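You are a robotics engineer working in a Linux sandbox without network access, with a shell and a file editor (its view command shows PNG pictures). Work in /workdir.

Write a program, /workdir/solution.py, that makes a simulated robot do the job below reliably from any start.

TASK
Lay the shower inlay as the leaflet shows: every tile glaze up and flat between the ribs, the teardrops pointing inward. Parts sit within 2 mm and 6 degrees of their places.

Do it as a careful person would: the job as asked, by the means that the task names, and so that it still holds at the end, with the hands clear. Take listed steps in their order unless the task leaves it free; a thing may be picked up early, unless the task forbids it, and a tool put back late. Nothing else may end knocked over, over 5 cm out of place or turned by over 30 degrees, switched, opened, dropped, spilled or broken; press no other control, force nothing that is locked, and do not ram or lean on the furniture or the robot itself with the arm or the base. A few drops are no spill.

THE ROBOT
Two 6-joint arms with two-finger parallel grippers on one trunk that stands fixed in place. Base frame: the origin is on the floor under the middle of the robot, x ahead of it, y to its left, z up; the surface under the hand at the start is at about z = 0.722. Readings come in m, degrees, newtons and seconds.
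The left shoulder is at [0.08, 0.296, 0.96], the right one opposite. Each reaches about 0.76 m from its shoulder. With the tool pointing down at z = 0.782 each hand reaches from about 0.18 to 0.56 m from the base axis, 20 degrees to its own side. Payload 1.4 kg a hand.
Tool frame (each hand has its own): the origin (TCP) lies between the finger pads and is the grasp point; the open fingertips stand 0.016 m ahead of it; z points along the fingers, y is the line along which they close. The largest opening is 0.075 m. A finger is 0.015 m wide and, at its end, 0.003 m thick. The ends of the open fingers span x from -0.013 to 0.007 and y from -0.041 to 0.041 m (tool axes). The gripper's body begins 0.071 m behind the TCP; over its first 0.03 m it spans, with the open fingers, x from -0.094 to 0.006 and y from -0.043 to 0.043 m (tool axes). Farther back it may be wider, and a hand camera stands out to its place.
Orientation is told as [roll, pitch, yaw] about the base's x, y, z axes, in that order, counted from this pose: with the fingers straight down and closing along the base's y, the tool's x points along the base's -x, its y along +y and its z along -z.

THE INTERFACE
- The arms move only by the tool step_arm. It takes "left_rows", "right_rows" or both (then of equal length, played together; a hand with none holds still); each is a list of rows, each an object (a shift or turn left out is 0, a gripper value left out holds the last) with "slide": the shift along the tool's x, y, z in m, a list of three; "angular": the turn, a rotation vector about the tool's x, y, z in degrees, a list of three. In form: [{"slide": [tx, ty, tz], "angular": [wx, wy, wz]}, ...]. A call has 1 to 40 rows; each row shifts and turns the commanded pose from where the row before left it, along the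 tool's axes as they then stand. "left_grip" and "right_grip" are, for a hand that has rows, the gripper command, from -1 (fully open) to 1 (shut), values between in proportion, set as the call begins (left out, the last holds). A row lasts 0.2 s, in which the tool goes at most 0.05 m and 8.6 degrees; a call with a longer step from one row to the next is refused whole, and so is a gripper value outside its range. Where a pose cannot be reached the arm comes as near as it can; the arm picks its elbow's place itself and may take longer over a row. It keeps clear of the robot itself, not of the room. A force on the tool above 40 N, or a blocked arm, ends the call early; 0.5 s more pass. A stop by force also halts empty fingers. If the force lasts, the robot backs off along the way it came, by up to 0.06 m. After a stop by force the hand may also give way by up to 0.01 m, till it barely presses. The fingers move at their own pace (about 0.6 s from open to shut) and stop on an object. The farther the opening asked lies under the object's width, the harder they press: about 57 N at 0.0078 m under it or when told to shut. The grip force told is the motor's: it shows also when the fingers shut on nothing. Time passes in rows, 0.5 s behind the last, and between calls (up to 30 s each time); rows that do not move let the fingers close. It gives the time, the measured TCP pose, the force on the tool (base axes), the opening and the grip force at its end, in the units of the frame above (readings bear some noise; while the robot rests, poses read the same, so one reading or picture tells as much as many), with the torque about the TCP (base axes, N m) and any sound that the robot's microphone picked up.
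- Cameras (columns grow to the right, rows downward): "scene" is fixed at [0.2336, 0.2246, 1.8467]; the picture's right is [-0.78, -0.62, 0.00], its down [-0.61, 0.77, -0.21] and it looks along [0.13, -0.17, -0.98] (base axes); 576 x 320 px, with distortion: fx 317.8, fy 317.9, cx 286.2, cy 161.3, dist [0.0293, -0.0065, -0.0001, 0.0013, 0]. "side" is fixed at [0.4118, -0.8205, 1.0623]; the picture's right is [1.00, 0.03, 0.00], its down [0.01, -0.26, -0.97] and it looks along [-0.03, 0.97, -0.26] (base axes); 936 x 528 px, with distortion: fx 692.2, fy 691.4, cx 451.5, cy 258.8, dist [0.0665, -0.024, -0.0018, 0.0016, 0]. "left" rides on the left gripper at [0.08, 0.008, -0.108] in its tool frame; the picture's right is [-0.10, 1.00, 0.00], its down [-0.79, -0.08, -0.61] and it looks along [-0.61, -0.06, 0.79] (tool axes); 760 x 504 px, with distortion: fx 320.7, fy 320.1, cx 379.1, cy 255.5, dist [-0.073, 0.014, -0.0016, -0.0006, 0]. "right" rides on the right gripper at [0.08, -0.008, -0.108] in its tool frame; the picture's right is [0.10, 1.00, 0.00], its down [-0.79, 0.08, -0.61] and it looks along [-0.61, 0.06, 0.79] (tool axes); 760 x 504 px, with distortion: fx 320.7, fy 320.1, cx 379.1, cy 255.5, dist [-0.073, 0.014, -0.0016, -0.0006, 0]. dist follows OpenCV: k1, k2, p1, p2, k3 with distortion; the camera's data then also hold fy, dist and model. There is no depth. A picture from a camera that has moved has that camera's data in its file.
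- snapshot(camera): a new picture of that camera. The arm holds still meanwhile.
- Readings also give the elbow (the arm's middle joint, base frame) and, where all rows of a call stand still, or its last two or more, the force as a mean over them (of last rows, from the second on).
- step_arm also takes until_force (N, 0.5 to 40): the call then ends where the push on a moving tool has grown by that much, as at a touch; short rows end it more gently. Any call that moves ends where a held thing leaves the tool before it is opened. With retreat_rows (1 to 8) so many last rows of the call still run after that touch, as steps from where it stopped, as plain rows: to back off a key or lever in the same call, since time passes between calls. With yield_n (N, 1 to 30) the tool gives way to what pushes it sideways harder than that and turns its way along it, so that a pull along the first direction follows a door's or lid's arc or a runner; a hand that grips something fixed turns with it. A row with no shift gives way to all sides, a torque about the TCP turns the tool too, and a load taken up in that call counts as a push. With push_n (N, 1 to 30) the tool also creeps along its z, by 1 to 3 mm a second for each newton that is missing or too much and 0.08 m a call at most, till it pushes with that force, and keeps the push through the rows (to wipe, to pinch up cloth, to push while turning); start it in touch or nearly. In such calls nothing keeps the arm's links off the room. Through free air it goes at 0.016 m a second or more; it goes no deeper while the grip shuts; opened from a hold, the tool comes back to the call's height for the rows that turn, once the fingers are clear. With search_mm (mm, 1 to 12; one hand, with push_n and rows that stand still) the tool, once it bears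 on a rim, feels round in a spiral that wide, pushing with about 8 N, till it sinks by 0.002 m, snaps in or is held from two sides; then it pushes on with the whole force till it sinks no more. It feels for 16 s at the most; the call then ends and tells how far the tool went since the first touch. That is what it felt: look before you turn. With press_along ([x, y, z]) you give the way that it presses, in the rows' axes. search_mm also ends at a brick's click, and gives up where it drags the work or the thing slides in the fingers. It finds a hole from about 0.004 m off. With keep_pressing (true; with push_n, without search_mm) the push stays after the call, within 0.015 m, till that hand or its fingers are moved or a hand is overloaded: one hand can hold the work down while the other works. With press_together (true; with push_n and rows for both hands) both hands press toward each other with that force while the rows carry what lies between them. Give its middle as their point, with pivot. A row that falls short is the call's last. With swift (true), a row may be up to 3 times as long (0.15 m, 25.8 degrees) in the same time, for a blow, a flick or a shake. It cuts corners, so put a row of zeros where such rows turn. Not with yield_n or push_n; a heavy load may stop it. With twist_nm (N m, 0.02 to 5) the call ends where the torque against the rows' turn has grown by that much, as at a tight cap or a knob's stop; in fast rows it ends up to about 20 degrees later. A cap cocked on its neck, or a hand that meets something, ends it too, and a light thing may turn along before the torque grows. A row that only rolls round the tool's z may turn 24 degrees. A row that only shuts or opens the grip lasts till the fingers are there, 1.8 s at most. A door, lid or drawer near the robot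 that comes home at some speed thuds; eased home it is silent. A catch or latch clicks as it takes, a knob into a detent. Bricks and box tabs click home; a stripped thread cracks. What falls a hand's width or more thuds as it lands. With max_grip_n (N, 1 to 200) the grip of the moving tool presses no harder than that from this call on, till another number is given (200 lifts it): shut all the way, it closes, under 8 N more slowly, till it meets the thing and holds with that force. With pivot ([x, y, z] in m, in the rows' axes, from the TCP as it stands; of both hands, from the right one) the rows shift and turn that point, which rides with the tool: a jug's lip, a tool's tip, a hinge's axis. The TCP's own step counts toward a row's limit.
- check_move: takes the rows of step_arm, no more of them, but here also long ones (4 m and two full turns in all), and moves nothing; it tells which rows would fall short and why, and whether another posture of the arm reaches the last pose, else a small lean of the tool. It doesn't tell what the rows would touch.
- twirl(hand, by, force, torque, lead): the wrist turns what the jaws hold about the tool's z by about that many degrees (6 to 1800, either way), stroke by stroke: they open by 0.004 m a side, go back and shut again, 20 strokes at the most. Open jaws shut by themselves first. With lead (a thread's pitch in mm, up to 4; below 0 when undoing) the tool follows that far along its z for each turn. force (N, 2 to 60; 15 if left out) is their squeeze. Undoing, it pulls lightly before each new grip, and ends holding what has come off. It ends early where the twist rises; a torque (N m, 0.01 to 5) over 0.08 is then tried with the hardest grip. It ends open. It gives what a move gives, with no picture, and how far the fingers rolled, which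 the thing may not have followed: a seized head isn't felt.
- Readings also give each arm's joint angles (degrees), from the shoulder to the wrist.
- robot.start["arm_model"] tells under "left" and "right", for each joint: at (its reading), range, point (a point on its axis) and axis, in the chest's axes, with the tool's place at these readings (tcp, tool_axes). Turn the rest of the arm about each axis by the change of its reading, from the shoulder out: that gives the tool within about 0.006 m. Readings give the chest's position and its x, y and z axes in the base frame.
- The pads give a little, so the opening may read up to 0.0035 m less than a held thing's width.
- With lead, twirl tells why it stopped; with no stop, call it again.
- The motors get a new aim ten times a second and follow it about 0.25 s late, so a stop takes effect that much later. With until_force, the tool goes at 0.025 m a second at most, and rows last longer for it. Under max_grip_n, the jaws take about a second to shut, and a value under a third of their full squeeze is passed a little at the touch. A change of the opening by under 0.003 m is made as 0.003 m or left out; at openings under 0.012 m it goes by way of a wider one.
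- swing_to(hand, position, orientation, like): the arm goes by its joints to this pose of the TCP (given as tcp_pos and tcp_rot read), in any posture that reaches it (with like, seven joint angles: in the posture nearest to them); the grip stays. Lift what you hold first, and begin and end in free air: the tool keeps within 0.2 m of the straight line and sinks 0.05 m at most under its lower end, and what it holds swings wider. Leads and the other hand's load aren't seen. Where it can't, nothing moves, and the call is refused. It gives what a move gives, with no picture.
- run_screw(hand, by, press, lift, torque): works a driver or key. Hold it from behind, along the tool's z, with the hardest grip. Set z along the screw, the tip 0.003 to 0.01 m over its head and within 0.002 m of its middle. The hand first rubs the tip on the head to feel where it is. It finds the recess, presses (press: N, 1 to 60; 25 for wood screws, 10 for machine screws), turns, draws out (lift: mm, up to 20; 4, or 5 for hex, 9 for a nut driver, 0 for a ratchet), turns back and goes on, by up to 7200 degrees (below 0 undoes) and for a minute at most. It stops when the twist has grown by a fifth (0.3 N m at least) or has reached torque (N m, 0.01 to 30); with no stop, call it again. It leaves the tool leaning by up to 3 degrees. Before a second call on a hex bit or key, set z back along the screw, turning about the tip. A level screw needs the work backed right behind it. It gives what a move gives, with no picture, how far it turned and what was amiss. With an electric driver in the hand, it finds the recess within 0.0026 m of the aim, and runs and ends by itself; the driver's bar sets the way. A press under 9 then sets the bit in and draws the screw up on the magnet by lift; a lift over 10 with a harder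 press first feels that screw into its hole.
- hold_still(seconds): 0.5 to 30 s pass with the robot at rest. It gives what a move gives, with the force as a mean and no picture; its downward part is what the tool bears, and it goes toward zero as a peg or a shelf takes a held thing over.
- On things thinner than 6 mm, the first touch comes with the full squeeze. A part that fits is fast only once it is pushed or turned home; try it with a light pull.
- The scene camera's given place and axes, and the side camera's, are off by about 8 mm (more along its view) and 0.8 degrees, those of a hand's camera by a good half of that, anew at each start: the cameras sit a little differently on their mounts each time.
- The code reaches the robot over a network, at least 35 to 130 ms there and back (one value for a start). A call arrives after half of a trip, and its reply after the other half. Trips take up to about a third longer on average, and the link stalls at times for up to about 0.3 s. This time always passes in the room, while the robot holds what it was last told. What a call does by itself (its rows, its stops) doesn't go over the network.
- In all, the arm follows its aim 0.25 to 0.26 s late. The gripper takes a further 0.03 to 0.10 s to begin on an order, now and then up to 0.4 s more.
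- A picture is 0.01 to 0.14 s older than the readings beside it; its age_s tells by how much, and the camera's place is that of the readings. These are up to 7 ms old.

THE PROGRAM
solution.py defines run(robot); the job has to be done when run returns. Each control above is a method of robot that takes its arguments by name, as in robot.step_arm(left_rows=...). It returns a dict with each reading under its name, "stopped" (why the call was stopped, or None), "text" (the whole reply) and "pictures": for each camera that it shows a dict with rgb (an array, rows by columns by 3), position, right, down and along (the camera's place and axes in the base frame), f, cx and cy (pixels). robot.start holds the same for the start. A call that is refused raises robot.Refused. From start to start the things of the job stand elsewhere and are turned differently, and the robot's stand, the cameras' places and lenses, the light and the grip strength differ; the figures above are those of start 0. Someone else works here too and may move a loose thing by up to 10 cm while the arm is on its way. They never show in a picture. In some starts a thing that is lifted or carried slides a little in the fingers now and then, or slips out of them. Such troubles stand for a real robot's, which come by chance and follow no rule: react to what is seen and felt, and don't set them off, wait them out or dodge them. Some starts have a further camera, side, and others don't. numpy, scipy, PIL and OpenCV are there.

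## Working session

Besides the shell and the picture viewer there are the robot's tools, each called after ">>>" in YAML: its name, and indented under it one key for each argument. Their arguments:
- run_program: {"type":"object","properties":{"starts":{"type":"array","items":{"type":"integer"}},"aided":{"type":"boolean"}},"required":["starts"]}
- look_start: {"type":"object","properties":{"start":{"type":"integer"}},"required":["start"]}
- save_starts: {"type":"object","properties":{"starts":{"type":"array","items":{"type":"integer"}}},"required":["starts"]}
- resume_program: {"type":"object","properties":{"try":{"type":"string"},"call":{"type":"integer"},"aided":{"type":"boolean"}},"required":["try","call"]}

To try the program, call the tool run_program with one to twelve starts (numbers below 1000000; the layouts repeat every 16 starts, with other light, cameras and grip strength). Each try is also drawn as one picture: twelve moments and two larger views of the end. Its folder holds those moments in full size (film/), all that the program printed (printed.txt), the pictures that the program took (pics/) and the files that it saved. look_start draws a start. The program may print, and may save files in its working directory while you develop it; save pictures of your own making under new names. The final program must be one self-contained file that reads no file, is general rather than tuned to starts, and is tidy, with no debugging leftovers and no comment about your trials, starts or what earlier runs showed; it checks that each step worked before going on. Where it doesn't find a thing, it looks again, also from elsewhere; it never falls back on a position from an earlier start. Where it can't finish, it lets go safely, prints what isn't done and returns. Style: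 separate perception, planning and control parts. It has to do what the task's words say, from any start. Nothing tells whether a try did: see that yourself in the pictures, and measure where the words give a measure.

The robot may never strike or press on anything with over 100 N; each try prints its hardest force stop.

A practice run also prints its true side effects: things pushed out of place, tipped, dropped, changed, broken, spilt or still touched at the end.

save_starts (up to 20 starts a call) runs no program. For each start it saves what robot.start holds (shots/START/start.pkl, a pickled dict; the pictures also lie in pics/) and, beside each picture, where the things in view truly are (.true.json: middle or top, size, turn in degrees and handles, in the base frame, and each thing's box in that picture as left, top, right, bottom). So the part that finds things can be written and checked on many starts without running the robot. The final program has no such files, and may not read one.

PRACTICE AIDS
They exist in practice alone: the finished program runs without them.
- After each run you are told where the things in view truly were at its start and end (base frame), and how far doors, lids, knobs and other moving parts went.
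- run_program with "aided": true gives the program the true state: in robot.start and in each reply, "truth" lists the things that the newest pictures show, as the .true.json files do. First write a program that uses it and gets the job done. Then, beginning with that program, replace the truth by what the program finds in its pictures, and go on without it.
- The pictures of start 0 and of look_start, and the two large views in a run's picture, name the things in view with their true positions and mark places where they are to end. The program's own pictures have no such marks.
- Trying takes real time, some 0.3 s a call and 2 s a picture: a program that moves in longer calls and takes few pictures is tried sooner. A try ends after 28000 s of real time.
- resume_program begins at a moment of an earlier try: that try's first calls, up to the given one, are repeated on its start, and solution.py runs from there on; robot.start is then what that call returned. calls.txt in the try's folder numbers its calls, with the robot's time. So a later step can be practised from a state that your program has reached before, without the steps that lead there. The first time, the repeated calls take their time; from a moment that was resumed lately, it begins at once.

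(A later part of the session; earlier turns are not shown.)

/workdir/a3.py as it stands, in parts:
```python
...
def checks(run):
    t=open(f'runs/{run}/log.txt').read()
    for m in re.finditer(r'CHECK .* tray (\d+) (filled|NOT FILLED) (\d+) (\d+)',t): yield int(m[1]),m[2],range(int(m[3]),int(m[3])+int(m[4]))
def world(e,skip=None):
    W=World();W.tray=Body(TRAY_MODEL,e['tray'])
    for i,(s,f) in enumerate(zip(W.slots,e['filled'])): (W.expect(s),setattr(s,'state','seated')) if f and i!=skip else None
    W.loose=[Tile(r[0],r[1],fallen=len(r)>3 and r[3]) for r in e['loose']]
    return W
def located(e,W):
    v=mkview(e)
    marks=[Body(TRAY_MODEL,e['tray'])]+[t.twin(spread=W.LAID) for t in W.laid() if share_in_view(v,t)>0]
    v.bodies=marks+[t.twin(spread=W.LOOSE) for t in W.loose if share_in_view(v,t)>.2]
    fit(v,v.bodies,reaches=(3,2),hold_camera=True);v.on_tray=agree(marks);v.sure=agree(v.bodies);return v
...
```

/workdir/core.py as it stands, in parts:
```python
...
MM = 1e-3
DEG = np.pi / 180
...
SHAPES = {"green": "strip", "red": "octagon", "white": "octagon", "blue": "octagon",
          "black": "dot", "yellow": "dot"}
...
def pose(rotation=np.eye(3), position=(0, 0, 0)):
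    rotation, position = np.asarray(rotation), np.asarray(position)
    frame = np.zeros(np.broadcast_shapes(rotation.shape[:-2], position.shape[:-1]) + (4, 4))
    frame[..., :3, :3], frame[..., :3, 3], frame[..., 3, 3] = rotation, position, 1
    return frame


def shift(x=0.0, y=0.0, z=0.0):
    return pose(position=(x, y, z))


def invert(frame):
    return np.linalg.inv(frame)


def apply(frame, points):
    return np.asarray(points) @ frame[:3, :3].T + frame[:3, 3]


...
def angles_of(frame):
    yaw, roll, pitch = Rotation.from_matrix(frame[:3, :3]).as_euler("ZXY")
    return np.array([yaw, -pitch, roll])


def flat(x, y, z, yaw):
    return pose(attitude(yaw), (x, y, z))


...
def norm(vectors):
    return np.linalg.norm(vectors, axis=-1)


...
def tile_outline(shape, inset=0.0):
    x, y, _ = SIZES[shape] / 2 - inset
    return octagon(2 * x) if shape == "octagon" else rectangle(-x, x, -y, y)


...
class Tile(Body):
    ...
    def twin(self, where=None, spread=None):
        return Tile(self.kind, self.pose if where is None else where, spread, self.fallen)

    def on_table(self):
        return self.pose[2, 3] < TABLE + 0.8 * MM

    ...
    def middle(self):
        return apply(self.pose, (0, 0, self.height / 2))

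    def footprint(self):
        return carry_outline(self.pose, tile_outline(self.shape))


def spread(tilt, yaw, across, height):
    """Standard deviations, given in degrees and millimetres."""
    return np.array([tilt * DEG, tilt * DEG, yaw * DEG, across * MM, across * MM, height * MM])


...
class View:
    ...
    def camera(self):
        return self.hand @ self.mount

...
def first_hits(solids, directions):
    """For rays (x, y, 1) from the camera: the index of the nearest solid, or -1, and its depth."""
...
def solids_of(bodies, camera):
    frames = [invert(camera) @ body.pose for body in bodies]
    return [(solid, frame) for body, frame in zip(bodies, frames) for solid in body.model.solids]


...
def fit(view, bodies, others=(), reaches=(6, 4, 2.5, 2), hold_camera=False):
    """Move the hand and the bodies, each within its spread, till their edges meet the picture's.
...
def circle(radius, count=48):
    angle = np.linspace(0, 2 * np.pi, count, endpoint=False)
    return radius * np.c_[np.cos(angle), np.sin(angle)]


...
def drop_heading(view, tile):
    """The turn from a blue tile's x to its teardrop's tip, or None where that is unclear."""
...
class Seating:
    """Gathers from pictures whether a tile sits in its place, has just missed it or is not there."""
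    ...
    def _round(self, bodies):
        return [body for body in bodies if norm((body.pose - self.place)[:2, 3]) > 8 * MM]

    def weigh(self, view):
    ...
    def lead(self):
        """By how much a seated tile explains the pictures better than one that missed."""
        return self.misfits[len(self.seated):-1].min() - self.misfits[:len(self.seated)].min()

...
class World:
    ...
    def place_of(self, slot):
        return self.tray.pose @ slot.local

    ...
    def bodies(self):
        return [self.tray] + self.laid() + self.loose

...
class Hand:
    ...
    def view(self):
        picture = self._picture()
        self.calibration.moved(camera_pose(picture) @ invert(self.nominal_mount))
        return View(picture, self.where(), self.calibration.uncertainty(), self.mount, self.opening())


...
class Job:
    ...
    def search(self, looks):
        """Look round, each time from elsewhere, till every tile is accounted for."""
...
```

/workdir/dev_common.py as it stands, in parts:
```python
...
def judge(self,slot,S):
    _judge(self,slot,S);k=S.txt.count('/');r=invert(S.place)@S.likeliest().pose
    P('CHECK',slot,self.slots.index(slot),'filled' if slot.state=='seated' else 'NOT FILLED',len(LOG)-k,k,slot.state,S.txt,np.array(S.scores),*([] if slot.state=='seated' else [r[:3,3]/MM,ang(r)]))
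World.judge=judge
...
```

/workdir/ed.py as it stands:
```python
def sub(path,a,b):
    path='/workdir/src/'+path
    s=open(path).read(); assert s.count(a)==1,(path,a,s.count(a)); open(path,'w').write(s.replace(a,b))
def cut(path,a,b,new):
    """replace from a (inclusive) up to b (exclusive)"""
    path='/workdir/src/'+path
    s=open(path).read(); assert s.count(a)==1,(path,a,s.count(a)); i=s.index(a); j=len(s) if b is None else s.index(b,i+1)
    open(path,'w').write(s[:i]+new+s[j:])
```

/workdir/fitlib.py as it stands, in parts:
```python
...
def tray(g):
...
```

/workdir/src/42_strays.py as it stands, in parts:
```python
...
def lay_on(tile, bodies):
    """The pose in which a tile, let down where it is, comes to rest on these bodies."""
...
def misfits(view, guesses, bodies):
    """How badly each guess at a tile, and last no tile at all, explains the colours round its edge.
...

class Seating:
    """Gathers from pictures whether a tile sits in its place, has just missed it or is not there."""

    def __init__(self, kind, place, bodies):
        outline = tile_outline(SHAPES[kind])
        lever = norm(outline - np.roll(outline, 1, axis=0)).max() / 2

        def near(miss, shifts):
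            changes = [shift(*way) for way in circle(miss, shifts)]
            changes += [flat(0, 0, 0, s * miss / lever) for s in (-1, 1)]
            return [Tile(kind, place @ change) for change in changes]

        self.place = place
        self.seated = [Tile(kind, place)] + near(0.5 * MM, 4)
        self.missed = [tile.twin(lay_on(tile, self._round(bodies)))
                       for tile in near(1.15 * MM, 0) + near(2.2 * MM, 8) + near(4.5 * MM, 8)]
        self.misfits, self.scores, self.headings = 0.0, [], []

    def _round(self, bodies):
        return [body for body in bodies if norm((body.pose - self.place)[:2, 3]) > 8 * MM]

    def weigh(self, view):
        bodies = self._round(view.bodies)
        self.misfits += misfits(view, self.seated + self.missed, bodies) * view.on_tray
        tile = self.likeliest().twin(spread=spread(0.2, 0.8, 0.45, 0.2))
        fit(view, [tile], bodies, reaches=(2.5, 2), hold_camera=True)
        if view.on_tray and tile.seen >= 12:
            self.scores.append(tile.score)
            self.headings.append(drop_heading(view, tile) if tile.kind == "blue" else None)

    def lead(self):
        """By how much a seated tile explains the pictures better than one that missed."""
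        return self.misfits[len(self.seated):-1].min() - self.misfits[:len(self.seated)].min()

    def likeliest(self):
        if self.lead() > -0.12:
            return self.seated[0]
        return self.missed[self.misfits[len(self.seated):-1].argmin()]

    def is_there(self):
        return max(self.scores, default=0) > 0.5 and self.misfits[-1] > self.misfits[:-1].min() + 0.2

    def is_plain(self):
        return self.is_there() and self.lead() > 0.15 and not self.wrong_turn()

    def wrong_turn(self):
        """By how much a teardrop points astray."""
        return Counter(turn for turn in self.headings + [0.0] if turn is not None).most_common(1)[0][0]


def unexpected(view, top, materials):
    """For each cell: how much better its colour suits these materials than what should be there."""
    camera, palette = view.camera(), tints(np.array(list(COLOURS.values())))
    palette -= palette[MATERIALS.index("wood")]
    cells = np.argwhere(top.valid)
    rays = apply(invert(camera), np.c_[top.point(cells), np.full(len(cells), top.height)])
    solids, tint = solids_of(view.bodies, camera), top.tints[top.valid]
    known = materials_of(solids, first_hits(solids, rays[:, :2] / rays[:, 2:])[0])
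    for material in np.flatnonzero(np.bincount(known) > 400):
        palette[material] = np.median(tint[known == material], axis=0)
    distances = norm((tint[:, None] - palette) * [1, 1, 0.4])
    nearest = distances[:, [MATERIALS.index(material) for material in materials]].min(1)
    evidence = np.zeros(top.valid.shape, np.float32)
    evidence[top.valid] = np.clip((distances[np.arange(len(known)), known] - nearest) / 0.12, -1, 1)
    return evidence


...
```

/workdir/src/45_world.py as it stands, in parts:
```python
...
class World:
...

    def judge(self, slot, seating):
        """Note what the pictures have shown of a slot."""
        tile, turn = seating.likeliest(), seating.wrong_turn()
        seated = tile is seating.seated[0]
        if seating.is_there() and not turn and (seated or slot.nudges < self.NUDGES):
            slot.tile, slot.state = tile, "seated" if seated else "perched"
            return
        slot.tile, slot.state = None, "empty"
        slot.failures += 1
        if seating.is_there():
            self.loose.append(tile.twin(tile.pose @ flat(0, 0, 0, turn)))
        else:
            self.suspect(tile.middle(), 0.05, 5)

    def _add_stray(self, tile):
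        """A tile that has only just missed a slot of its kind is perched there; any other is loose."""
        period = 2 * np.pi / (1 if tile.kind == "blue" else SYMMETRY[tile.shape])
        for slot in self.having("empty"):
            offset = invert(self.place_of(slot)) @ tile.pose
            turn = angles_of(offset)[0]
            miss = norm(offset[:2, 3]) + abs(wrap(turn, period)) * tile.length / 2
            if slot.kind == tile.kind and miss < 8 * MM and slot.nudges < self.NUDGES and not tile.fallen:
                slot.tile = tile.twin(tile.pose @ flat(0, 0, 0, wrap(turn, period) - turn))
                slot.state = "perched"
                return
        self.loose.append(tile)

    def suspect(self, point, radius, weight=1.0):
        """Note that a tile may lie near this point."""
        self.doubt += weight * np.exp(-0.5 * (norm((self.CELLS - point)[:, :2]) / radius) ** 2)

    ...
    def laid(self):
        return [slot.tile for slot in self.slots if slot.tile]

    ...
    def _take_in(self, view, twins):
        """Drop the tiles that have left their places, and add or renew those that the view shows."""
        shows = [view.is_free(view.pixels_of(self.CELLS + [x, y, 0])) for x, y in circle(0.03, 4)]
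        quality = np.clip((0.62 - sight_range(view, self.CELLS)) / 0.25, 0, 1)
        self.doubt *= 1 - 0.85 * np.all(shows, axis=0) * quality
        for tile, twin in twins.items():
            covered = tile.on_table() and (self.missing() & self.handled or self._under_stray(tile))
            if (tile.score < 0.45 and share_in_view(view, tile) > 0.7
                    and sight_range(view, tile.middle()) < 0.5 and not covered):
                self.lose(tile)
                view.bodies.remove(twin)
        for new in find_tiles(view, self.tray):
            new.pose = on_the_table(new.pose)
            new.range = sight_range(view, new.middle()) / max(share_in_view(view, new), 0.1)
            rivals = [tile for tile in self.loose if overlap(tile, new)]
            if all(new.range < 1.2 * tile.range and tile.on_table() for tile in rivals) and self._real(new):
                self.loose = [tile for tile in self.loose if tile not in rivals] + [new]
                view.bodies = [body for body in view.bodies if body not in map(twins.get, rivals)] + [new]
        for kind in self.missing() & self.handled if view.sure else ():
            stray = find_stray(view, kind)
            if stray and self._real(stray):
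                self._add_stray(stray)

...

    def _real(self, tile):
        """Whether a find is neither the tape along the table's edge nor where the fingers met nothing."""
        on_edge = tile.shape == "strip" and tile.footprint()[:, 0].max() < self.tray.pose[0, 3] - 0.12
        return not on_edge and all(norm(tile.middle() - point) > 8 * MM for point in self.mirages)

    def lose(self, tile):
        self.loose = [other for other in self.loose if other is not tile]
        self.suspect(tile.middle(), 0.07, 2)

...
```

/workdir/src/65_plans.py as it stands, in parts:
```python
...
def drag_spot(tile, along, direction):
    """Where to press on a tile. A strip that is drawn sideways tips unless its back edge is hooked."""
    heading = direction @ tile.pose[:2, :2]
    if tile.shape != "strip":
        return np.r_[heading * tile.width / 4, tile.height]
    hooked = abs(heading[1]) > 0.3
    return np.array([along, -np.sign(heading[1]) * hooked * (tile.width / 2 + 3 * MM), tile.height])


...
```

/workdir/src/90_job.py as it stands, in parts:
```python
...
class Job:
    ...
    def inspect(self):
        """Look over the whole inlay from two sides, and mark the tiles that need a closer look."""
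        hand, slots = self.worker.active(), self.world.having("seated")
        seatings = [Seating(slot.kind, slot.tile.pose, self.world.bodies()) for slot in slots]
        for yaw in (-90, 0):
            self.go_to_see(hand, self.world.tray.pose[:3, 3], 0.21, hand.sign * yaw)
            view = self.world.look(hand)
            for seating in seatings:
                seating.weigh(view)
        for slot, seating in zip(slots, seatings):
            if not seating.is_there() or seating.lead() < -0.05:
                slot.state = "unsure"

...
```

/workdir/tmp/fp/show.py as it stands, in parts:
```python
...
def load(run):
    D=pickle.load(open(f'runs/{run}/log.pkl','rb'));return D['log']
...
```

View /workdir/tmp/v.png

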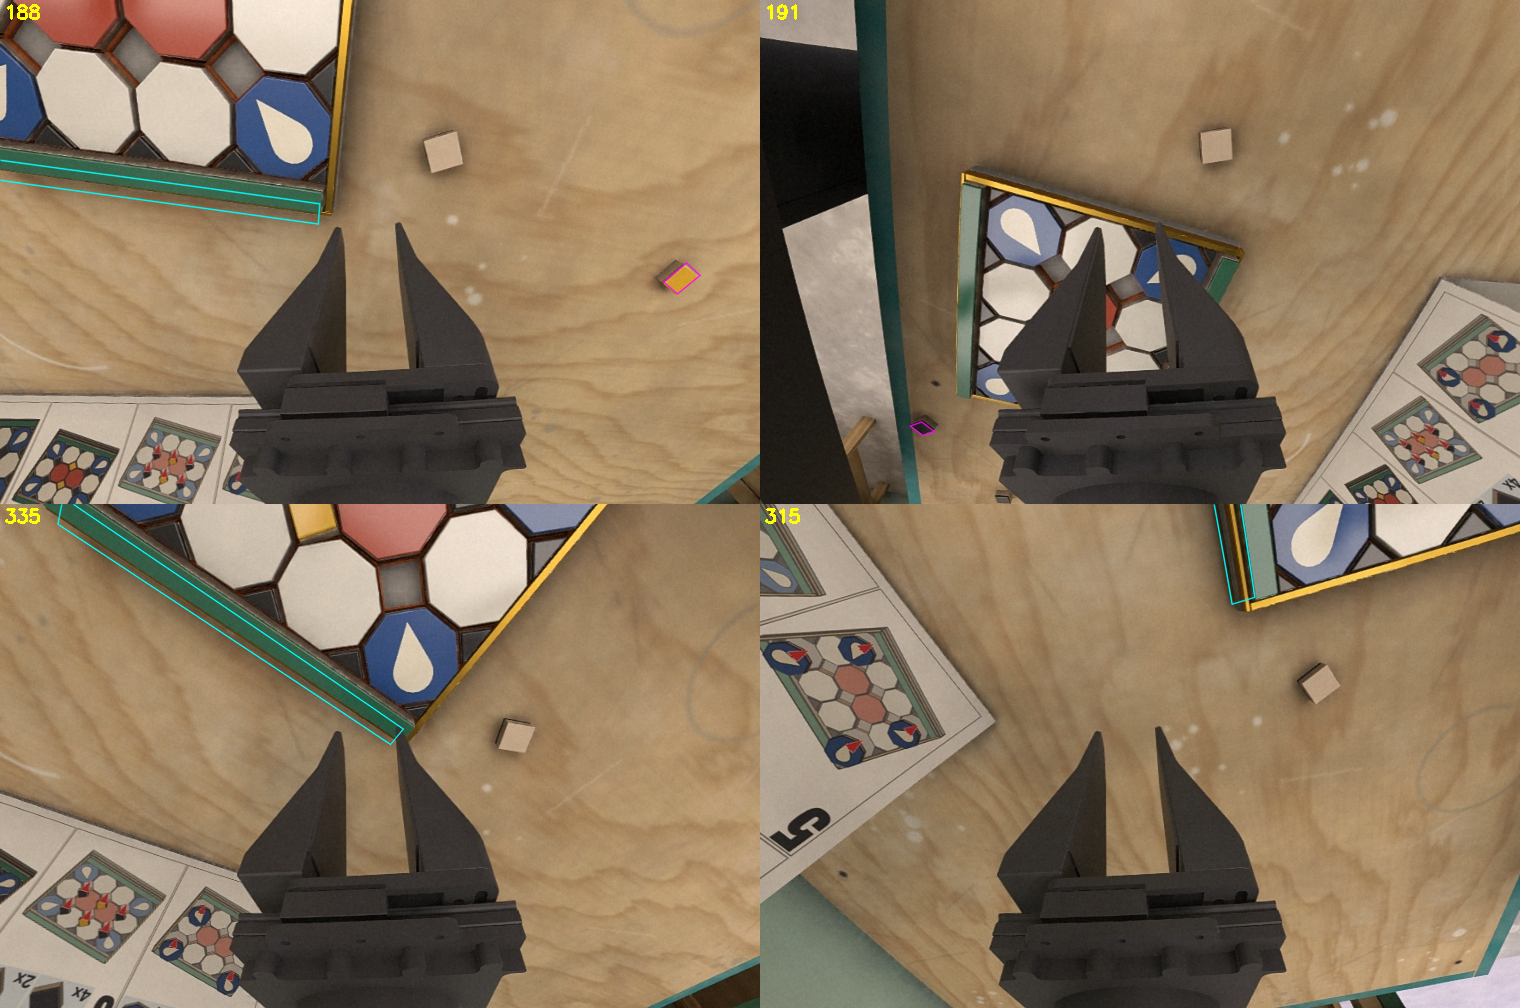

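```bash
cd /workdir && cat > c2.py <<'E'
from a3 import *
# wide-prior fit on all logged checks
for run in sys.argv[1].split(','):
    run='017_start'+run if len(run)<3 else run;L=load(run)
    for si,res,ns in checks(run):
        if si<2 or (sys.argv[2]=='d' and si<14) or (sys.argv[2]=='o' and si>=14): continue
        W=world(L[ns[0]],si);s=W.slots[si];S=Seating(s.kind,W.place_of(s),W.bodies());txt=''
        for n in ns:
            v=located(L[n],W);S.weigh(v);B=S._round(v.bodies)
            t0=S.seated[0].twin(spread=spread(0.2, 0.8, 0.45, 0.2));fit(v,[t0],B,reaches=(2.5,2),hold_camera=True)
            t=S.seated[0].twin(spread=spread(2,6,1.5,1.0));fit(v,[t],B,reaches=(4,3,2.5,2),hold_camera=True)
            r=invert(S.place)@t.pose
            txt+=f' | {S.lead():+.2f} {t0.score:.2f}>{t.score:.2f} {norm(r[:2,3])/MM:.1f} z{r[2,3]/MM:+.1f} y{angles_of(r)[0]/DEG:+.1f}'
        print(run[9:],si,s.kind[:3],res[:3],ns[0],txt)
E
python c2.py 0,1,3,6,9,11,019_start12 d
```

```text
0 19 yel fil 288  | +0.11 1.00>1.00 0.6 z+0.1 y+0.4 | +0.13 1.00>1.00 0.5 z+0.1 y+0.9
0 17 bla NOT 301  | +0.04 0.74>0.92 0.4 z+0.2 y-0.7 | +0.18 0.58>0.56 0.4 z+0.5 y-0.0 | +0.39 0.71>0.76 0.8 z+0.7 y-0.5
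0 17 bla NOT 308  | +0.04 0.77>0.80 0.3 z+0.4 y-0.9 | +0.15 0.87>0.87 0.3 z+0.2 y-0.1 | +0.32 0.78>1.00 0.4 z+0.3 y-0.2
0 17 bla fil 315  | -0.04 0.75>0.71 0.2 z+0.1 y-0.5 | +0.18 1.00>1.00 0.3 z+0.1 y-0.3 | +0.30 0.80>1.00 0.3 z+0.3 y-0.9
0 14 bla fil 325  | -0.03 0.52>0.56 0.6 z-0.2 y+0.1 | +0.33 0.80>0.80 0.7 z+0.3 y+0.5 | +0.48 0.91>0.95 0.4 z+0.7 y+0.1
0 18 yel fil 334  | +0.10 1.00>1.00 0.3 z+0.2 y-0.7 | +0.41 1.00>1.00 0.6 z+0.3 y+0.2
0 15 bla fil 345  | -0.02 0.96>0.93 0.3 z-0.1 y-0.5 | +0.42 0.87>0.73 0.5 z-0.4 y+1.6 | +0.44 0.72>0.79 0.5 z+0.8 y-0.6
0 16 bla fil 369  | +0.10 0.83>1.00 1.4 z+0.3 y+1.1 | +0.07 0.89>0.86 0.2 z-0.2 y-0.0
1 17 bla fil 231  | -0.02 0.80>0.82 0.2 z+0.1 y+0.3 | +0.16 0.60>0.78 1.4 z+0.3 y-1.9 | +0.28 0.70>0.74 1.0 z+0.5 y-0.8
1 19 yel fil 240  | +0.11 1.00>1.00 0.3 z+0.2 y-1.5 | +0.32 1.00>1.00 0.6 z+0.2 y-1.5
1 14 bla fil 253  | -0.03 0.94>0.84 0.3 z-0.1 y+2.6 | +0.17 0.65>0.64 0.4 z-0.1 y-0.1
1 15 bla NOT 261  | +0.19 0.70>0.95 0.6 z+0.4 y-0.1 | +0.37 0.95>0.93 0.5 z-0.1 y+0.4 | +0.53 0.45>0.82 0.4 z+0.4 y-0.5
1 15 bla NOT 277  | -1.10 0.46>0.50 0.8 z+0.2 y-0.9 | -0.54 0.49>0.85 1.6 z+0.1 y+0.7 | -0.63 0.57>0.86 0.4 z-0.0 y+0.4
1 18 yel fil 299  | +0.35 1.00>1.00 0.4 z+0.1 y+0.2 | +0.69 1.00>1.00 0.5 z-0.1 y+0.4
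3 19 yel fil 208  | +0.12 1.00>1.00 0.9 z+0.2 y-0.2 | +0.33 1.00>1.00 0.6 z+0.1 y+0.0
3 16 bla NOT 225  | -0.08 0.67>0.80 0.8 z+0.1 y+0.4 | +0.23 0.74>0.88 1.2 z-0.2 y+0.4 | +0.54 1.00>1.00 0.5 z-0.4 y+0.6
3 16 bla fil 231  | +0.03 0.82>0.91 0.9 z+0.0 y-0.9 | +0.29 0.96>1.00 0.6 z-0.4 y-0.4 | +0.37 1.00>1.00 0.6 z+0.2 y+0.3
3 18 yel fil 240  | +0.11 1.00>1.00 0.2 z+0.2 y-0.2 | +0.24 1.00>1.00 0.6 z+0.3 y-0.0
3 14 bla NOT 248  | -0.08 0.70>0.59 0.3 z-0.0 y+0.2 | +0.03 0.41>0.56 1.3 z+0.2 y+1.5 | +0.03 0.59>0.71 0.9 z-0.1 y+0.0
3 14 bla fil 256  | +0.16 0.77>0.86 0.6 z+0.0 y+0.1 | +0.36 0.82>0.91 0.2 z-0.0 y+0.7 | +0.49 0.95>0.95 0.7 z+0.1 y-0.1
3 15 bla NOT 267  | +0.03 0.85>0.82 0.5 z-0.1 y-0.0 | +0.18 0.73>0.78 0.7 z-0.3 y+0.4 | +0.23 0.91>0.93 0.1 z+0.1 y-2.0
3 15 bla NOT 274  | -0.00 0.84>0.84 0.3 z+0.3 y+0.1 | +0.23 0.95>0.97 0.2 z-0.4 y-0.2 | +0.34 0.72>0.71 0.3 z+0.1 y+0.4
3 15 bla NOT 281  | -0.01 0.83>0.81 0.4 z+0.1 y+0.1 | +0.20 0.81>0.90 0.0 z-0.3 y-0.5 | +0.27 0.76>0.76 0.4 z+0.0 y+0.2
3 15 bla fil 287  | -0.06 0.78>0.78 0.2 z+0.6 y-0.9 | +0.17 0.94>0.97 0.6 z-0.6 y+0.4 | +0.26 0.85>0.91 0.9 z+0.3 y+0.6
3 17 bla fil 297  | +0.11 0.77>0.93 0.2 z+0.1 y+0.2 | +0.31 0.96>0.98 0.4 z+0.2 y-0.8 | +0.43 0.93>0.96 0.5 z-0.0 y-1.0
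6 19 yel fil 896  | +0.28 1.00>1.00 0.9 z+0.1 y-0.3 | +0.33 1.00>1.00 0.6 z+0.3 y+0.0
6 18 yel fil 923  | +0.34 1.00>1.00 0.6 z+0.2 y-0.0 | +0.67 1.00>1.00 0.6 z+0.1 y+0.3
6 17 bla fil 937  | +0.07 0.99>0.88 1.0 z-0.0 y-0.6 | +0.40 0.96>0.96 0.0 z-0.7 y+0.0 | +0.57 0.53>0.58 0.9 z+0.4 y-1.7
6 14 bla NOT 1031  | -0.03 0.53>0.70 1.5 z-0.8 y+0.3 | -0.02 0.45>0.67 1.5 z-0.0 y-0.0 | -0.04 0.46>0.92 2.1 z+0.3 y-0.5
6 14 bla NOT 1044  | -0.15 0.37>0.54 2.6 z-0.3 y-0.8 | +0.39 0.68>0.93 1.2 z+0.3 y-1.2 | +0.55 0.53>0.94 2.5 z-0.9 y-0.3
6 14 bla fil 1056  | -0.18 0.51>0.93 3.0 z-0.6 y+2.7 | +0.33 0.63>0.89 1.6 z-0.0 y-0.1 | +0.55 0.53>0.83 2.3 z-0.4 y+0.2
6 16 bla fil 1087  | -0.05 0.75>0.96 1.1 z+1.2 y-2.6 | +0.25 0.94>0.95 0.3 z-0.3 y-1.6 | +0.46 0.71>0.84 0.7 z+0.5 y-2.0
6 15 bla NOT 1123  | -0.34 0.09>0.19 0.5 z-0.2 y+3.6 | -0.75 0.15>0.34 0.9 z+0.0 y+10.3 | -0.88 0.12>0.25 2.4 z-0.3 y-6.8
9 17 bla NOT 245  | -0.07 0.71>0.69 0.2 z+0.1 y-0.8 | +0.29 0.75>0.75 0.5 z+0.6 y-0.9 | +0.59 0.93>0.96 0.2 z-0.1 y-1.3
9 17 bla fil 253  | +0.14 0.91>0.97 0.6 z+0.2 y-1.3 | +0.60 0.94>0.94 0.2 z-0.6 y+0.4
9 16 bla fil 266  | -0.00 0.89>0.97 0.5 z+0.2 y-0.2 | +0.24 0.60>0.63 0.6 z+0.4 y+2.0 | +0.40 0.68>0.70 1.2 z+0.3 y-3.0
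9 19 yel fil 275  | +0.08 1.00>1.00 0.4 z+0.0 y+0.9 | +0.39 0.99>0.99 0.4 z+0.1 y+0.9
9 15 bla NOT 283  | +0.11 0.75>0.80 0.3 z-0.0 y-1.7 | +0.32 0.71>0.77 0.3 z+0.3 y-1.3 | +0.56 0.89>0.94 0.5 z-0.0 y-1.4
9 15 bla fil 290  | -0.05 0.87>0.92 0.3 z+0.5 y-0.3 | +0.24 0.95>0.64 0.6 z-0.2 y-0.6 | +0.25 0.88>0.84 0.4 z+0.2 y-1.1
9 18 yel fil 299  | +0.10 1.00>1.00 0.3 z+0.0 y+2.0 | +0.43 1.00>1.00 0.3 z+0.1 y+2.4
9 14 bla NOT 310  | +0.15 0.75>0.98 1.1 z+0.6 y-0.2 | +0.33 0.72>0.72 0.2 z+0.3 y+0.4 | +0.54 0.91>0.93 0.6 z+0.4 y+0.0
9 14 bla NOT 317  | +0.13 0.75>0.91 0.7 z+0.7 y+0.1 | +0.61 0.70>0.73 0.5 z+0.4 y+0.2 | +0.86 0.79>1.00 0.3 z+0.3 y-0.4
9 14 bla fil 323  | +0.05 0.80>0.86 0.3 z+0.3 y-0.6 | +0.44 0.98>0.95 0.9 z+0.0 y+0.3
11 17 bla fil 244  | +0.01 0.74>0.73 0.4 z+0.3 y-0.2 | +0.33 0.67>0.76 0.4 z+0.5 y-0.4 | +0.46 0.98>1.00 0.5 z+0.3 y-0.5
11 16 bla NOT 254  | +0.01 0.50>0.73 1.4 z+0.2 y-0.2 | +0.17 1.00>1.00 0.7 z+0.2 y-0.6 | +0.26 0.69>1.00 1.2 z-0.2 y+1.1
11 16 bla NOT 264  | -0.02 0.86>0.71 0.6 z+0.7 y-0.6 | +0.20 0.74>0.99 1.0 z+0.0 y-0.2 | +0.23 0.55>0.62 0.2 z+0.5 y+1.3
11 16 bla fil 272  | +0.13 0.94>0.94 0.8 z+0.2 y-0.1 | +0.32 0.83>0.75 0.2 z-0.1 y+0.2
11 15 bla fil 280  | -0.05 0.95>0.93 0.1 z+0.1 y-0.1 | +0.01 0.62>0.72 0.9 z+0.6 y-0.5 | +0.07 0.52>0.44 0.6 z+0.0 y-0.2
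11 19 yel fil 289  | +0.29 1.00>1.00 0.5 z+0.3 y-1.0 | +0.60 1.00>1.00 0.3 z+0.3 y-0.4
11 14 bla fil 299  | +0.01 0.81>0.78 0.9 z-0.3 y-0.3 | +0.27 0.55>0.76 0.7 z+0.4 y-0.6 | +0.36 0.75>0.74 0.4 z+0.6 y-0.7
11 18 yel NOT 311  | -0.74 0.66>0.75 0.3 z+0.8 y-0.6 | -0.61 0.93>0.96 1.5 z+0.1 y+1.3 | -0.87 0.71>0.82 1.7 z+0.8 y+2.5
11 18 yel fil 317  | +0.32 1.00>1.00 0.8 z-0.2 y+0.0
12 16 bla fil 204  | -0.01 0.68>0.68 0.5 z+0.1 y+1.5 | +0.22 0.55>0.71 1.0 z+0.2 y+1.2
12 19 yel fil 235  | +0.11 1.00>1.00 0.4 z+0.0 y-0.6 | +0.16 1.00>1.00 0.3 z+0.0 y+0.1
12 18 yel fil 254  | -0.02 0.67>1.00 0.8 z+0.7 y+4.6 | -0.09 0.67>0.92 0.4 z+0.3 y+6.5 | +0.02 0.73>1.00 0.4 z+0.0 y+5.3
12 15 bla fil 269  | -0.03 0.80>0.77 0.0 z+0.0 y+1.2 | +0.32 0.96>1.00 0.1 z-0.6 y+1.9
12 17 bla fil 304  | +0.02 1.00>1.00 0.1 z+0.3 y-0.2 | +0.24 0.94>0.91 0.3 z+0.3 y+1.1
12 15 bla fil 368  | +0.19 0.71>0.80 0.4 z+0.3 y+0.4
```

```bash
cd /workdir && awk '/#276 /,/#288 /' runs/019_start12/log.txt | cut -c1-220; grep -h "PLAN drag" runs/01[5-7]*/log.txt | cut -c1-170 | head -40
```

```text
  #276 l sure11 s3 d[ 0.01  0.02 -0.01  1.5   0.09  0.18] z61.0 e28 loose 2 missing {'black'}
PLAN drag black right 3.48 [ 189.7  -276.77  722.  ] [42.01 -0.    0.  ] spot [ 1.76 -2.34 10.7 ] att [ 38.7 -10.   15. ] way [ 25.98 -15.  ] None 3.7s t 1206.2
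  #277 r sure10 s0 d[ 0.16  0.13 -0.06  0.17 -0.32  0.45] z58.8 e122 loose 2 missing {'black'}
  #278 r sure11 s3 d[ 0.09  0.21  0.11 -0.78 -0.31  0.51] z19.6 e123
    adjust [ 0.11 -0.29  0.13 -0.47  1.47 -4.95] lag [ 1.05 -0.54  0.02] F [ 1.1 -0.5 -0.8]
  #279 r sure11 s1 d[-0.01  0.14 -0.11 -0.37 -0.29  0.63] z14.5 e124
    adjust [-0.    0.    0.   -0.14 -0.01 -7.81] lag [-0.5  -0.66  4.55] F [ 4.1  0.4 13.6]
    adjust [  0.12  -0.08  -0.02  33.89 -17.23  -0.29] lag [ 0.03 -0.12  1.29] F [-0.5  0.5 -0.6]
    adjust [ 0.   -0.    0.    0.19  0.02 12.08] lag [ 0.8  -1.23 -0.38] F [ 0.4 -0.1 -0.7]
  #280 r sure11 s1 d[ 0.13  0.09 -0.01 -0.26 -0.44  0.56] z46.9 e114 loose 1 missing {'black'}
  #281 r sure11 s3 d[ 0.1  -0.08  0.03  0.22  0.62  0.3 ] z107.3 e105 loose 2 missing {'black'}
  #282 r sure11 s2 d[ 0.21 -0.02 -0.14  0.65  0.08  0.2 ] z97.3 e95 loose 2 missing {'black'}
  #283 r sure11 s0 d[-0.17 -0.16 -0.07  0.88  0.31  0.18] z85.1 e123 loose 2 missing {'black'}
  #284 r sure11 s1 d[ 0.17  0.09 -0.04 -0.1   0.01  0.65] z118.5 e116 loose 2 missing {'black'}
  #285 r sure00 s0 WAITED d[-0.16 -0.04  0.02  0.81 -0.09 -0.1 ] z117.8 e100 loose 2 missing {'black'}
  #286 r sure11 s2 d[ 0.05 -0.2  -0.24  0.48 -0.12  0.12] z68.1 e106 loose 2 missing {'black'}
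PLAN drag black right 3.46 [ 191.47 -277.24  722.  ] [43.7 -0.   0. ] spot [ 3.95 -0.99 10.7 ] att [ 39.42 -10.    15.  ] way [30.  0.] None 3.2s t 1272.2
  #287 r sure10 s0 d[ 0.12  0.11 -0.04  0.15 -0.35  0.57] z56.8 e121 loose 2 missing {'black'}
  #288 r sure11 s2 d[ 0.16  0.12  0.11 -0.6  -0.23  0.44] z21.8 e123
PLAN drag black left 0.38 [369.41  83.97 736.52] [ 45.89 -11.73   0.  ] spot [-3.92  0.   10.  ] att [-35.18  -0.     0.  ] way [2.92 3.02] black tile at (-28, -57) mm in
PLAN drag black left 0.37 [369.36  87.08 736.52] [45.89  0.   11.72] spot [ 0.    3.92 10.  ] att [-34.47  -0.     0.  ] way [ 3.02 -2.92] black tile at (-28, -57) mm in 
PLAN drag green right 12.14 [730.89 -29.16 722.  ] [64.4 -0.   0. ] spot [-98.95  -2.09  17.35] att [-88.93   0.    30.  ] way [-45.   -77.94] None 6.1s t 90.4
PLAN drag black right 0.73 [525.01  -6.05 736.51] [ 42.76 -11.69   0.  ] spot [-3.92  0.   10.  ] att [32.28 20.    0.  ] way [3.08 2.85] black tile at (28, -57) mm in th
PLAN drag black right 0.74 [527.18  -2.99 736.35] [42.48 11.45  0.03] spot [ 3.46  1.88 10.  ] att [32.68 20.    0.  ] way [-1.23 -3.45] black tile at (28, -57) mm in the
PLAN drag green right 8.43 [ 751.33 -202.52  722.  ] [72.77 -0.    0.  ] spot [  0.31 -11.88  18.01] att [-97.31  -0.    48.  ] way [-90.   0.] None 3.0s t 286.2
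PLAN drag black right 0.55 [465.14  -7.13 738.36] [43.68 11.3  10.98] spot [ 2.67  2.78 10.  ] att [35.96 10.    0.  ] way [-0.1 -4.2] black tile at (-28, 57) mm in the t
PLAN drag black right 0.54 [463.5  -10.85 736.52] [ 43.68 -11.73  -0.  ] spot [-3.92  0.   10.  ] att [35.6 10.   0. ] way [3.04 2.9 ] black tile at (-28, 57) mm in the t
PLAN drag yellow right 0.69 [522.27 -69.22 736.46] [ 43.68   0.   -11.44] spot [ 1.39 -1.9  11.12] att [11.34 10.   15.  ] way [-2.9   3.04] yellow tile at (28, 0) mm in 
PLAN drag black left 0.36 [315.65  50.61 736.49] [44.03 11.57 -0.  ] spot [ 3.92  0.   10.  ] att [-43.98  -0.     0.  ] way [-3.02 -2.92] black tile at (-28, 57) mm in t
PLAN drag black left 0.40 [371.1   50.32 738.38] [44.03  1.78  1.4 ] spot [ 2.82  2.83 10.  ] att [-38.33  -0.     0.  ] way [-0.07 -4.2 ] black tile at (28, 57) mm in th
PLAN drag black right 0.38 [367.54 -67.39 736.53] [ 44.03 -11.8   -0.  ] spot [-3.92  0.   10.  ] att [37.08 -0.    0.  ] way [3.02 2.92] black tile at (28, -57) mm in th
PLAN drag black right 0.38 [367.54 -67.39 736.53] [ 44.03 -11.8   -0.  ] spot [-3.92  0.   10.  ] att [37.08 -0.    0.  ] way [3.02 2.92] black tile at (28, -57) mm in th
PLAN drag black right 0.38 [367.54 -67.39 736.53] [ 44.03 -11.8   -0.  ] spot [-3.92  0.   10.  ] att [37.08 -0.    0.  ] way [3.02 2.92] black tile at (28, -57) mm in th
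PLAN drag green right 6.71 [ 720.94 -147.82  722.  ] [-98.11  -0.     0.  ] spot [-0.73 12.03 17.74] att [102.67   0.   -40.  ] way [-77.94 -45.  ] None 6.3s t 136.2
PLAN drag black left 0.52 [528.5  208.89 738.32] [43.55  0.56 -0.24] spot [-4.   -0.05 10.  ] att [-11.4  10.    0. ] way [4.54 4.43] black tile at (28, 57) mm in the tra
PLAN drag black left 0.52 [528.77 210.29 738.3 ] [43.19 -0.11  0.04] spot [-3.89  0.91 10.  ] att [-11.14  10.     0.  ] way [4.57 2.63] black tile at (28, 57) mm in the 
PLAN drag black right 0.39 [313.59  -3.7  736.5 ] [44.31 11.61 -0.  ] spot [ 3.92  0.   10.  ] att [49.43 -0.    0.  ] way [-3.01 -2.93] black tile at (-28, -57) mm in th
PLAN drag black right 0.42 [367.43  -7.46 736.52] [ 44.31 -11.77   0.  ] spot [-3.92  0.   10.  ] att [43.58 -0.    0.  ] way [3.01 2.93] black tile at (28, -57) mm in th
PLAN drag black left 0.36 [368.85 109.64 736.52] [44.31 -0.   11.73] spot [-0.    3.92 10.  ] att [-31.59  -0.     0.  ] way [ 2.93 -3.01] black tile at (28, 57) mm in th
PLAN drag black left 0.36 [368.85 109.64 736.52] [44.31 -0.   11.73] spot [-0.    3.92 10.  ] att [-31.59  -0.     0.  ] way [ 2.93 -3.01] black tile at (28, 57) mm in th
```

```bash
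cd /workdir && python show.py 019_start12 277,279,280,281,287,289,290,291 c
```

```text
(no output)
```

View /workdir/tmp/v.png

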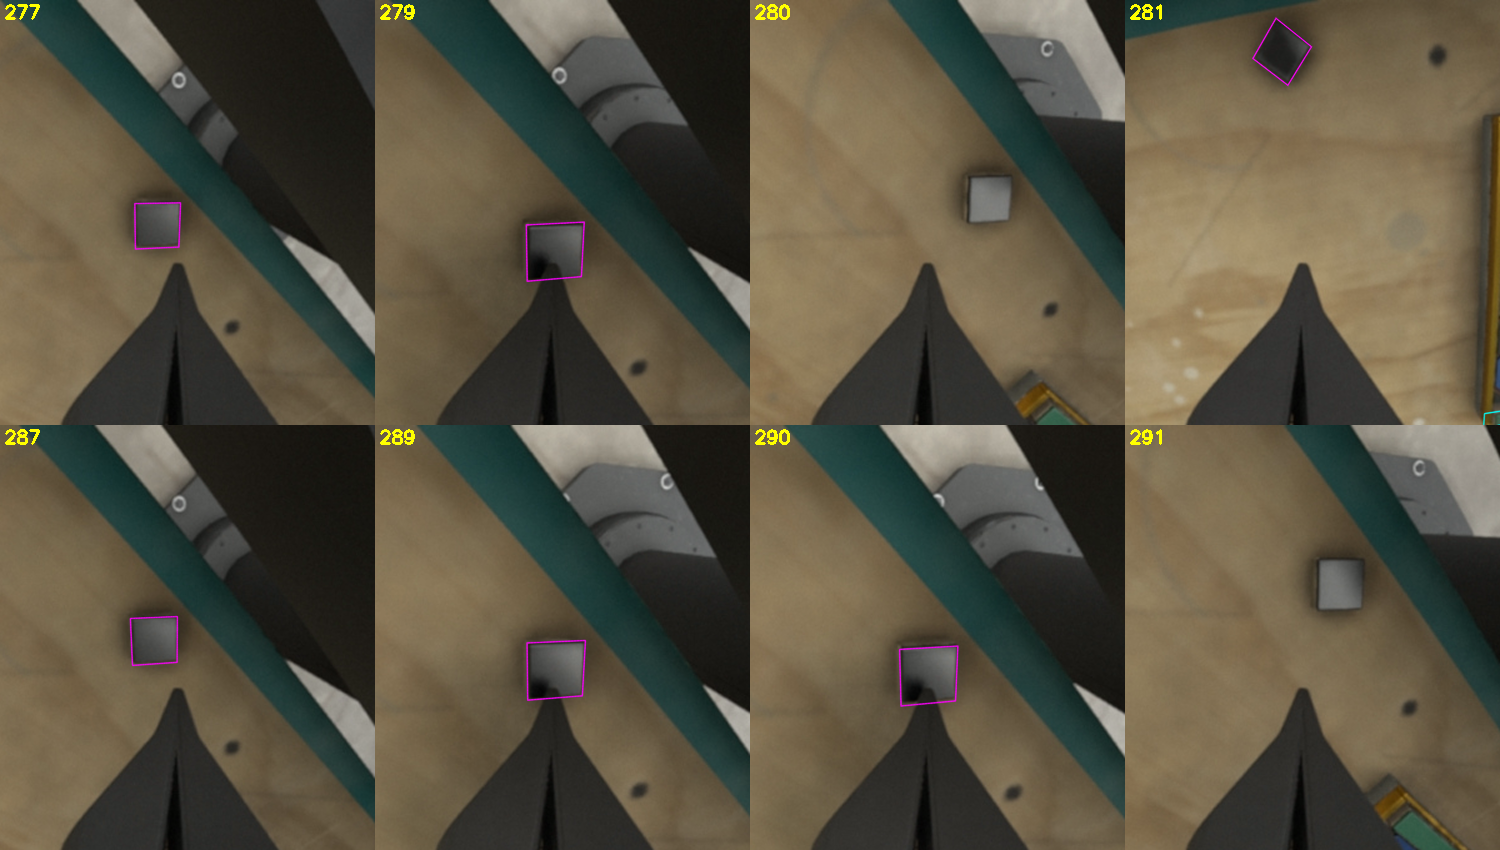

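```bash
cd /workdir && python c2.py 0,1,3,6,9,11,019_start12 o > tmp/o.txt; python - <<'E'
import re,numpy as np
for l in open('/workdir/tmp/o.txt'):
    parts=l.split('|');ys=[float(re.search(r'y([+-][\d.]+)',p)[1]) for p in parts[1:]];lead=float(parts[-1].split()[0])
    if abs(np.median(ys))>1.6 or lead<.12: print(l.strip())
print(len(open('/workdir/tmp/o.txt').readlines()))
E
```

```text
0 2 red fil 151  | -0.05 0.99>1.00 0.7 z+0.0 y+0.1 | +0.09 1.00>0.96 0.4 z-0.4 y+0.4
6 2 red fil 135  | +0.05 0.98>0.99 0.4 z-0.5 y-0.2
9 3 red fil 123  | +0.02 0.99>0.99 0.4 z-0.3 y-0.2
9 13 blu fil 235  | +0.21 0.98>0.89 0.6 z+0.0 y-1.6 | +0.79 0.93>0.96 0.2 z-0.0 y-2.1
12 6 whi fil 120  | +0.14 0.98>1.00 0.4 z-0.2 y-1.8 | +1.28 1.00>1.00 0.7 z+0.2 y-1.9
82
```

```bash
cd /workdir && cat ed.py && python - <<'E'
from ed import *
cut('src/42_strays.py','class Seating:','def unexpected(','''class Seating:
    """Gathers from pictures whether a tile sits in its place, has just missed it or is not there."""

    def __init__(self, kind, place, bodies):
        outline = tile_outline(SHAPES[kind])
        lever = norm(outline - np.roll(outline, 1, axis=0)).max() / 2

        def near(miss, shifts):
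            changes = [shift(*way) for way in circle(miss, shifts)]
            changes += [flat(0, 0, 0, s * miss / lever) for s in (-1, 1)]
            return [Tile(kind, place @ change) for change in changes]

        self.place = place
        self.seated = [Tile(kind, place)] + near(0.5 * MM, 4)
        self.missed = [tile.twin(lay_on(tile, self._round(bodies)))
                       for tile in near(2.2 * MM, 8) + near(4.5 * MM, 8)]
        self.misfits, self.scores, self.turns, self.headings = 0.0, [], [], []

    def _round(self, bodies):
        return [body for body in bodies if norm((body.pose - self.place)[:2, 3]) > 8 * MM]

    def _nearest_miss(self):
        return self.missed[self.misfits[len(self.seated):-1].argmin()]

    def weigh(self, view):
        bodies = self._round(view.bodies)
        self.misfits += misfits(view, self.seated + self.missed, bodies) * view.on_tray
        tile = self.seated[0] if self.lead() > -0.12 else self._nearest_miss()
        tile = tile.twin(spread=spread(0.5, 6, 0.6, 0.4))
        fit(view, [tile], bodies, reaches=(4, 3, 2.5, 2), hold_camera=True)
        if view.on_tray and tile.seen >= 12:
            self.scores.append(tile.score)
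            self.turns.append(angles_of(invert(self.place) @ tile.pose)[0])
            self.headings.append(drop_heading(view, tile) if tile.kind == "blue" else None)

    def lead(self):
        """By how much a seated tile explains the pictures better than one that missed."""
        return self.misfits[len(self.seated):-1].min() - self.misfits[:len(self.seated)].min()

    def perched(self, least):
        """The tile as it rests on a rib, or None if it is square in its pocket with this lead."""
        turn = np.median(self.turns or [0.0])
        if self.lead() > -0.2 and abs(turn) > 3.7 * DEG:
            return self.seated[0].twin(self.place @ flat(0, 0, 2 * MM, turn))
        return self._nearest_miss() if self.lead() < least else None

    def is_there(self):
        return max(self.scores, default=0) > 0.5 and self.misfits[-1] > self.misfits[:-1].min() + 0.2

    def is_plain(self):
        return self.is_there() and not self.perched(0.15) and not self.wrong_turn()

    def wrong_turn(self):
        """By how much a teardrop points astray."""
        return Counter(turn for turn in self.headings + [0.0] if turn is not None).most_common(1)[0][0]


''')
cut('src/45_world.py','    def judge(','    def _add_stray(','''    def judge(self, slot, seating):
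        """Note what the pictures have shown of a slot; a tile that has been nudged is doubted less."""
        perched, turn = seating.perched(0.02 - 0.05 * slot.nudges), seating.wrong_turn()
        tile = perched or seating.seated[0]
        if seating.is_there() and not turn and (not perched or slot.nudges < self.NUDGES):
            slot.tile, slot.state = tile, "perched" if perched else "seated"
            return
        slot.tile, slot.state = None, "empty"
        slot.failures += 1
        if seating.is_there():
            self.loose.append(tile.twin(tile.pose @ flat(0, 0, 0, turn)))
        else:
            self.suspect(tile.middle(), 0.05, 5)

''')
sub('src/90_job.py','if not seating.is_there() or seating.lead() < -0.05:','if not seating.is_there() or seating.perched(-0.05):')
sub('src/65_plans.py','''    """Where to press on a tile. A strip that is drawn sideways tips unless its back edge is hooked."""''','''    """Where to press on a tile so that it does not tip; a strip is drawn sideways by its back edge."""''')
sub('src/65_plans.py','return np.r_[heading * tile.width / 4, tile.height]','return np.r_[heading * (tile.width / 2 - 14 * MM), tile.height]')
sub('src/45_world.py','''            if all(new.range < 1.2 * tile.range and tile.on_table() for tile in rivals) and self._real(new):
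''','''            nearer = all(new.range < 1.2 * tile.range and tile.on_table() for tile in rivals)
            if nearer and self._real(view, new):
''')
sub('src/45_world.py','if stray and self._real(stray):','if stray and self._real(view, stray):')
cut('src/45_world.py','    def _real(','    def lose(','''    def _real(self, view, tile):
        """Whether a find is not a laid tile, the tape on the table's edge, or where the fingers met nothing."""
        top = apply(invert(view.camera()) @ tile.pose, [(0, 0, tile.height)])
        behind = first_hits(solids_of(self.laid(), view.camera()), top[:, :2] / top[:, 2:])[1] < top[:, 2]
        on_edge = tile.shape == "strip" and tile.footprint()[:, 0].max() < self.tray.pose[0, 3] - 0.12
        return not (behind[0] or on_edge or any(norm(tile.middle() - point) < 8 * MM for point in self.mirages))

''')
sub('dev_common.py',"r=invert(S.place)@S.likeliest().pose","r=invert(S.place)@(S.perched(9)).pose")
sub('dev_common.py',"S.txt,np.array(S.scores),","S.txt,np.array(S.scores),np.array(S.turns)/DEG,")
E
python build.py dev_common.py; cat > c3.py <<'E'
from a3 import *
for run in sys.argv[1].split(','):
    run='017_start'+run if len(run)<3 else run;L=load(run)
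    for si,res,ns in checks(run):
        W=world(L[ns[0]],si);s=W.slots[si];S=Seating(s.kind,W.place_of(s),W.bodies());k=0
        for n in ns:
            S.weigh(located(L[n],W));k+=1
            if S.is_plain(): break
        if not S.is_there() or S.perched(.02) or np.abs(np.median(S.turns))>2.5*DEG: print(run[9:],si,s.kind[:3],res[:3],ns[0],k,len(ns),f'{S.lead():+.2f}',S.is_there(),bool(S.perched(.02)),np.array(S.turns)/DEG,np.array(S.scores))
E
python c3.py 0,1,3,6,9,11,019_start12
```

```text
def sub(path,a,b):
    path='/workdir/src/'+path
    s=open(path).read(); assert s.count(a)==1,(path,a,s.count(a)); open(path,'w').write(s.replace(a,b))
def cut(path,a,b,new):
    """replace from a (inclusive) up to b (exclusive)"""
    path='/workdir/src/'+path
    s=open(path).read(); assert s.count(a)==1,(path,a,s.count(a)); i=s.index(a); j=len(s) if b is None else s.index(b,i+1)
    open(path,'w').write(s[:i]+new+s[j:])
True 2577 linesTraceback (most recent call last):
  File "<stdin>", line 2, in <module>
  File "/workdir/ed.py", line 7, in cut
    s=open(path).read(); assert s.count(a)==1,(path,a,s.count(a)); i=s.index(a); j=len(s) if b is None else s.index(b,i+1)
      ~~~~^^^^^^
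FileNotFoundError: [Errno 2] No such file or directory: '/workdir/src/src/42_strays.py'
Traceback (most recent call last):
  File "/workdir/c3.py", line 9, in <module>
    if not S.is_there() or S.perched(.02) or np.abs(np.median(S.turns))>2.5*DEG: print(run[9:],si,s.kind[:3],res[:3],ns[0],k,len(ns),f'{S.lead():+.2f}',S.is_there(),bool(S.perched(.02)),np.array(S.turns)/DEG,np.array(S.scores))
                           ^^^^^^^^^
AttributeError: 'Seating' object has no attribute 'perched'
```

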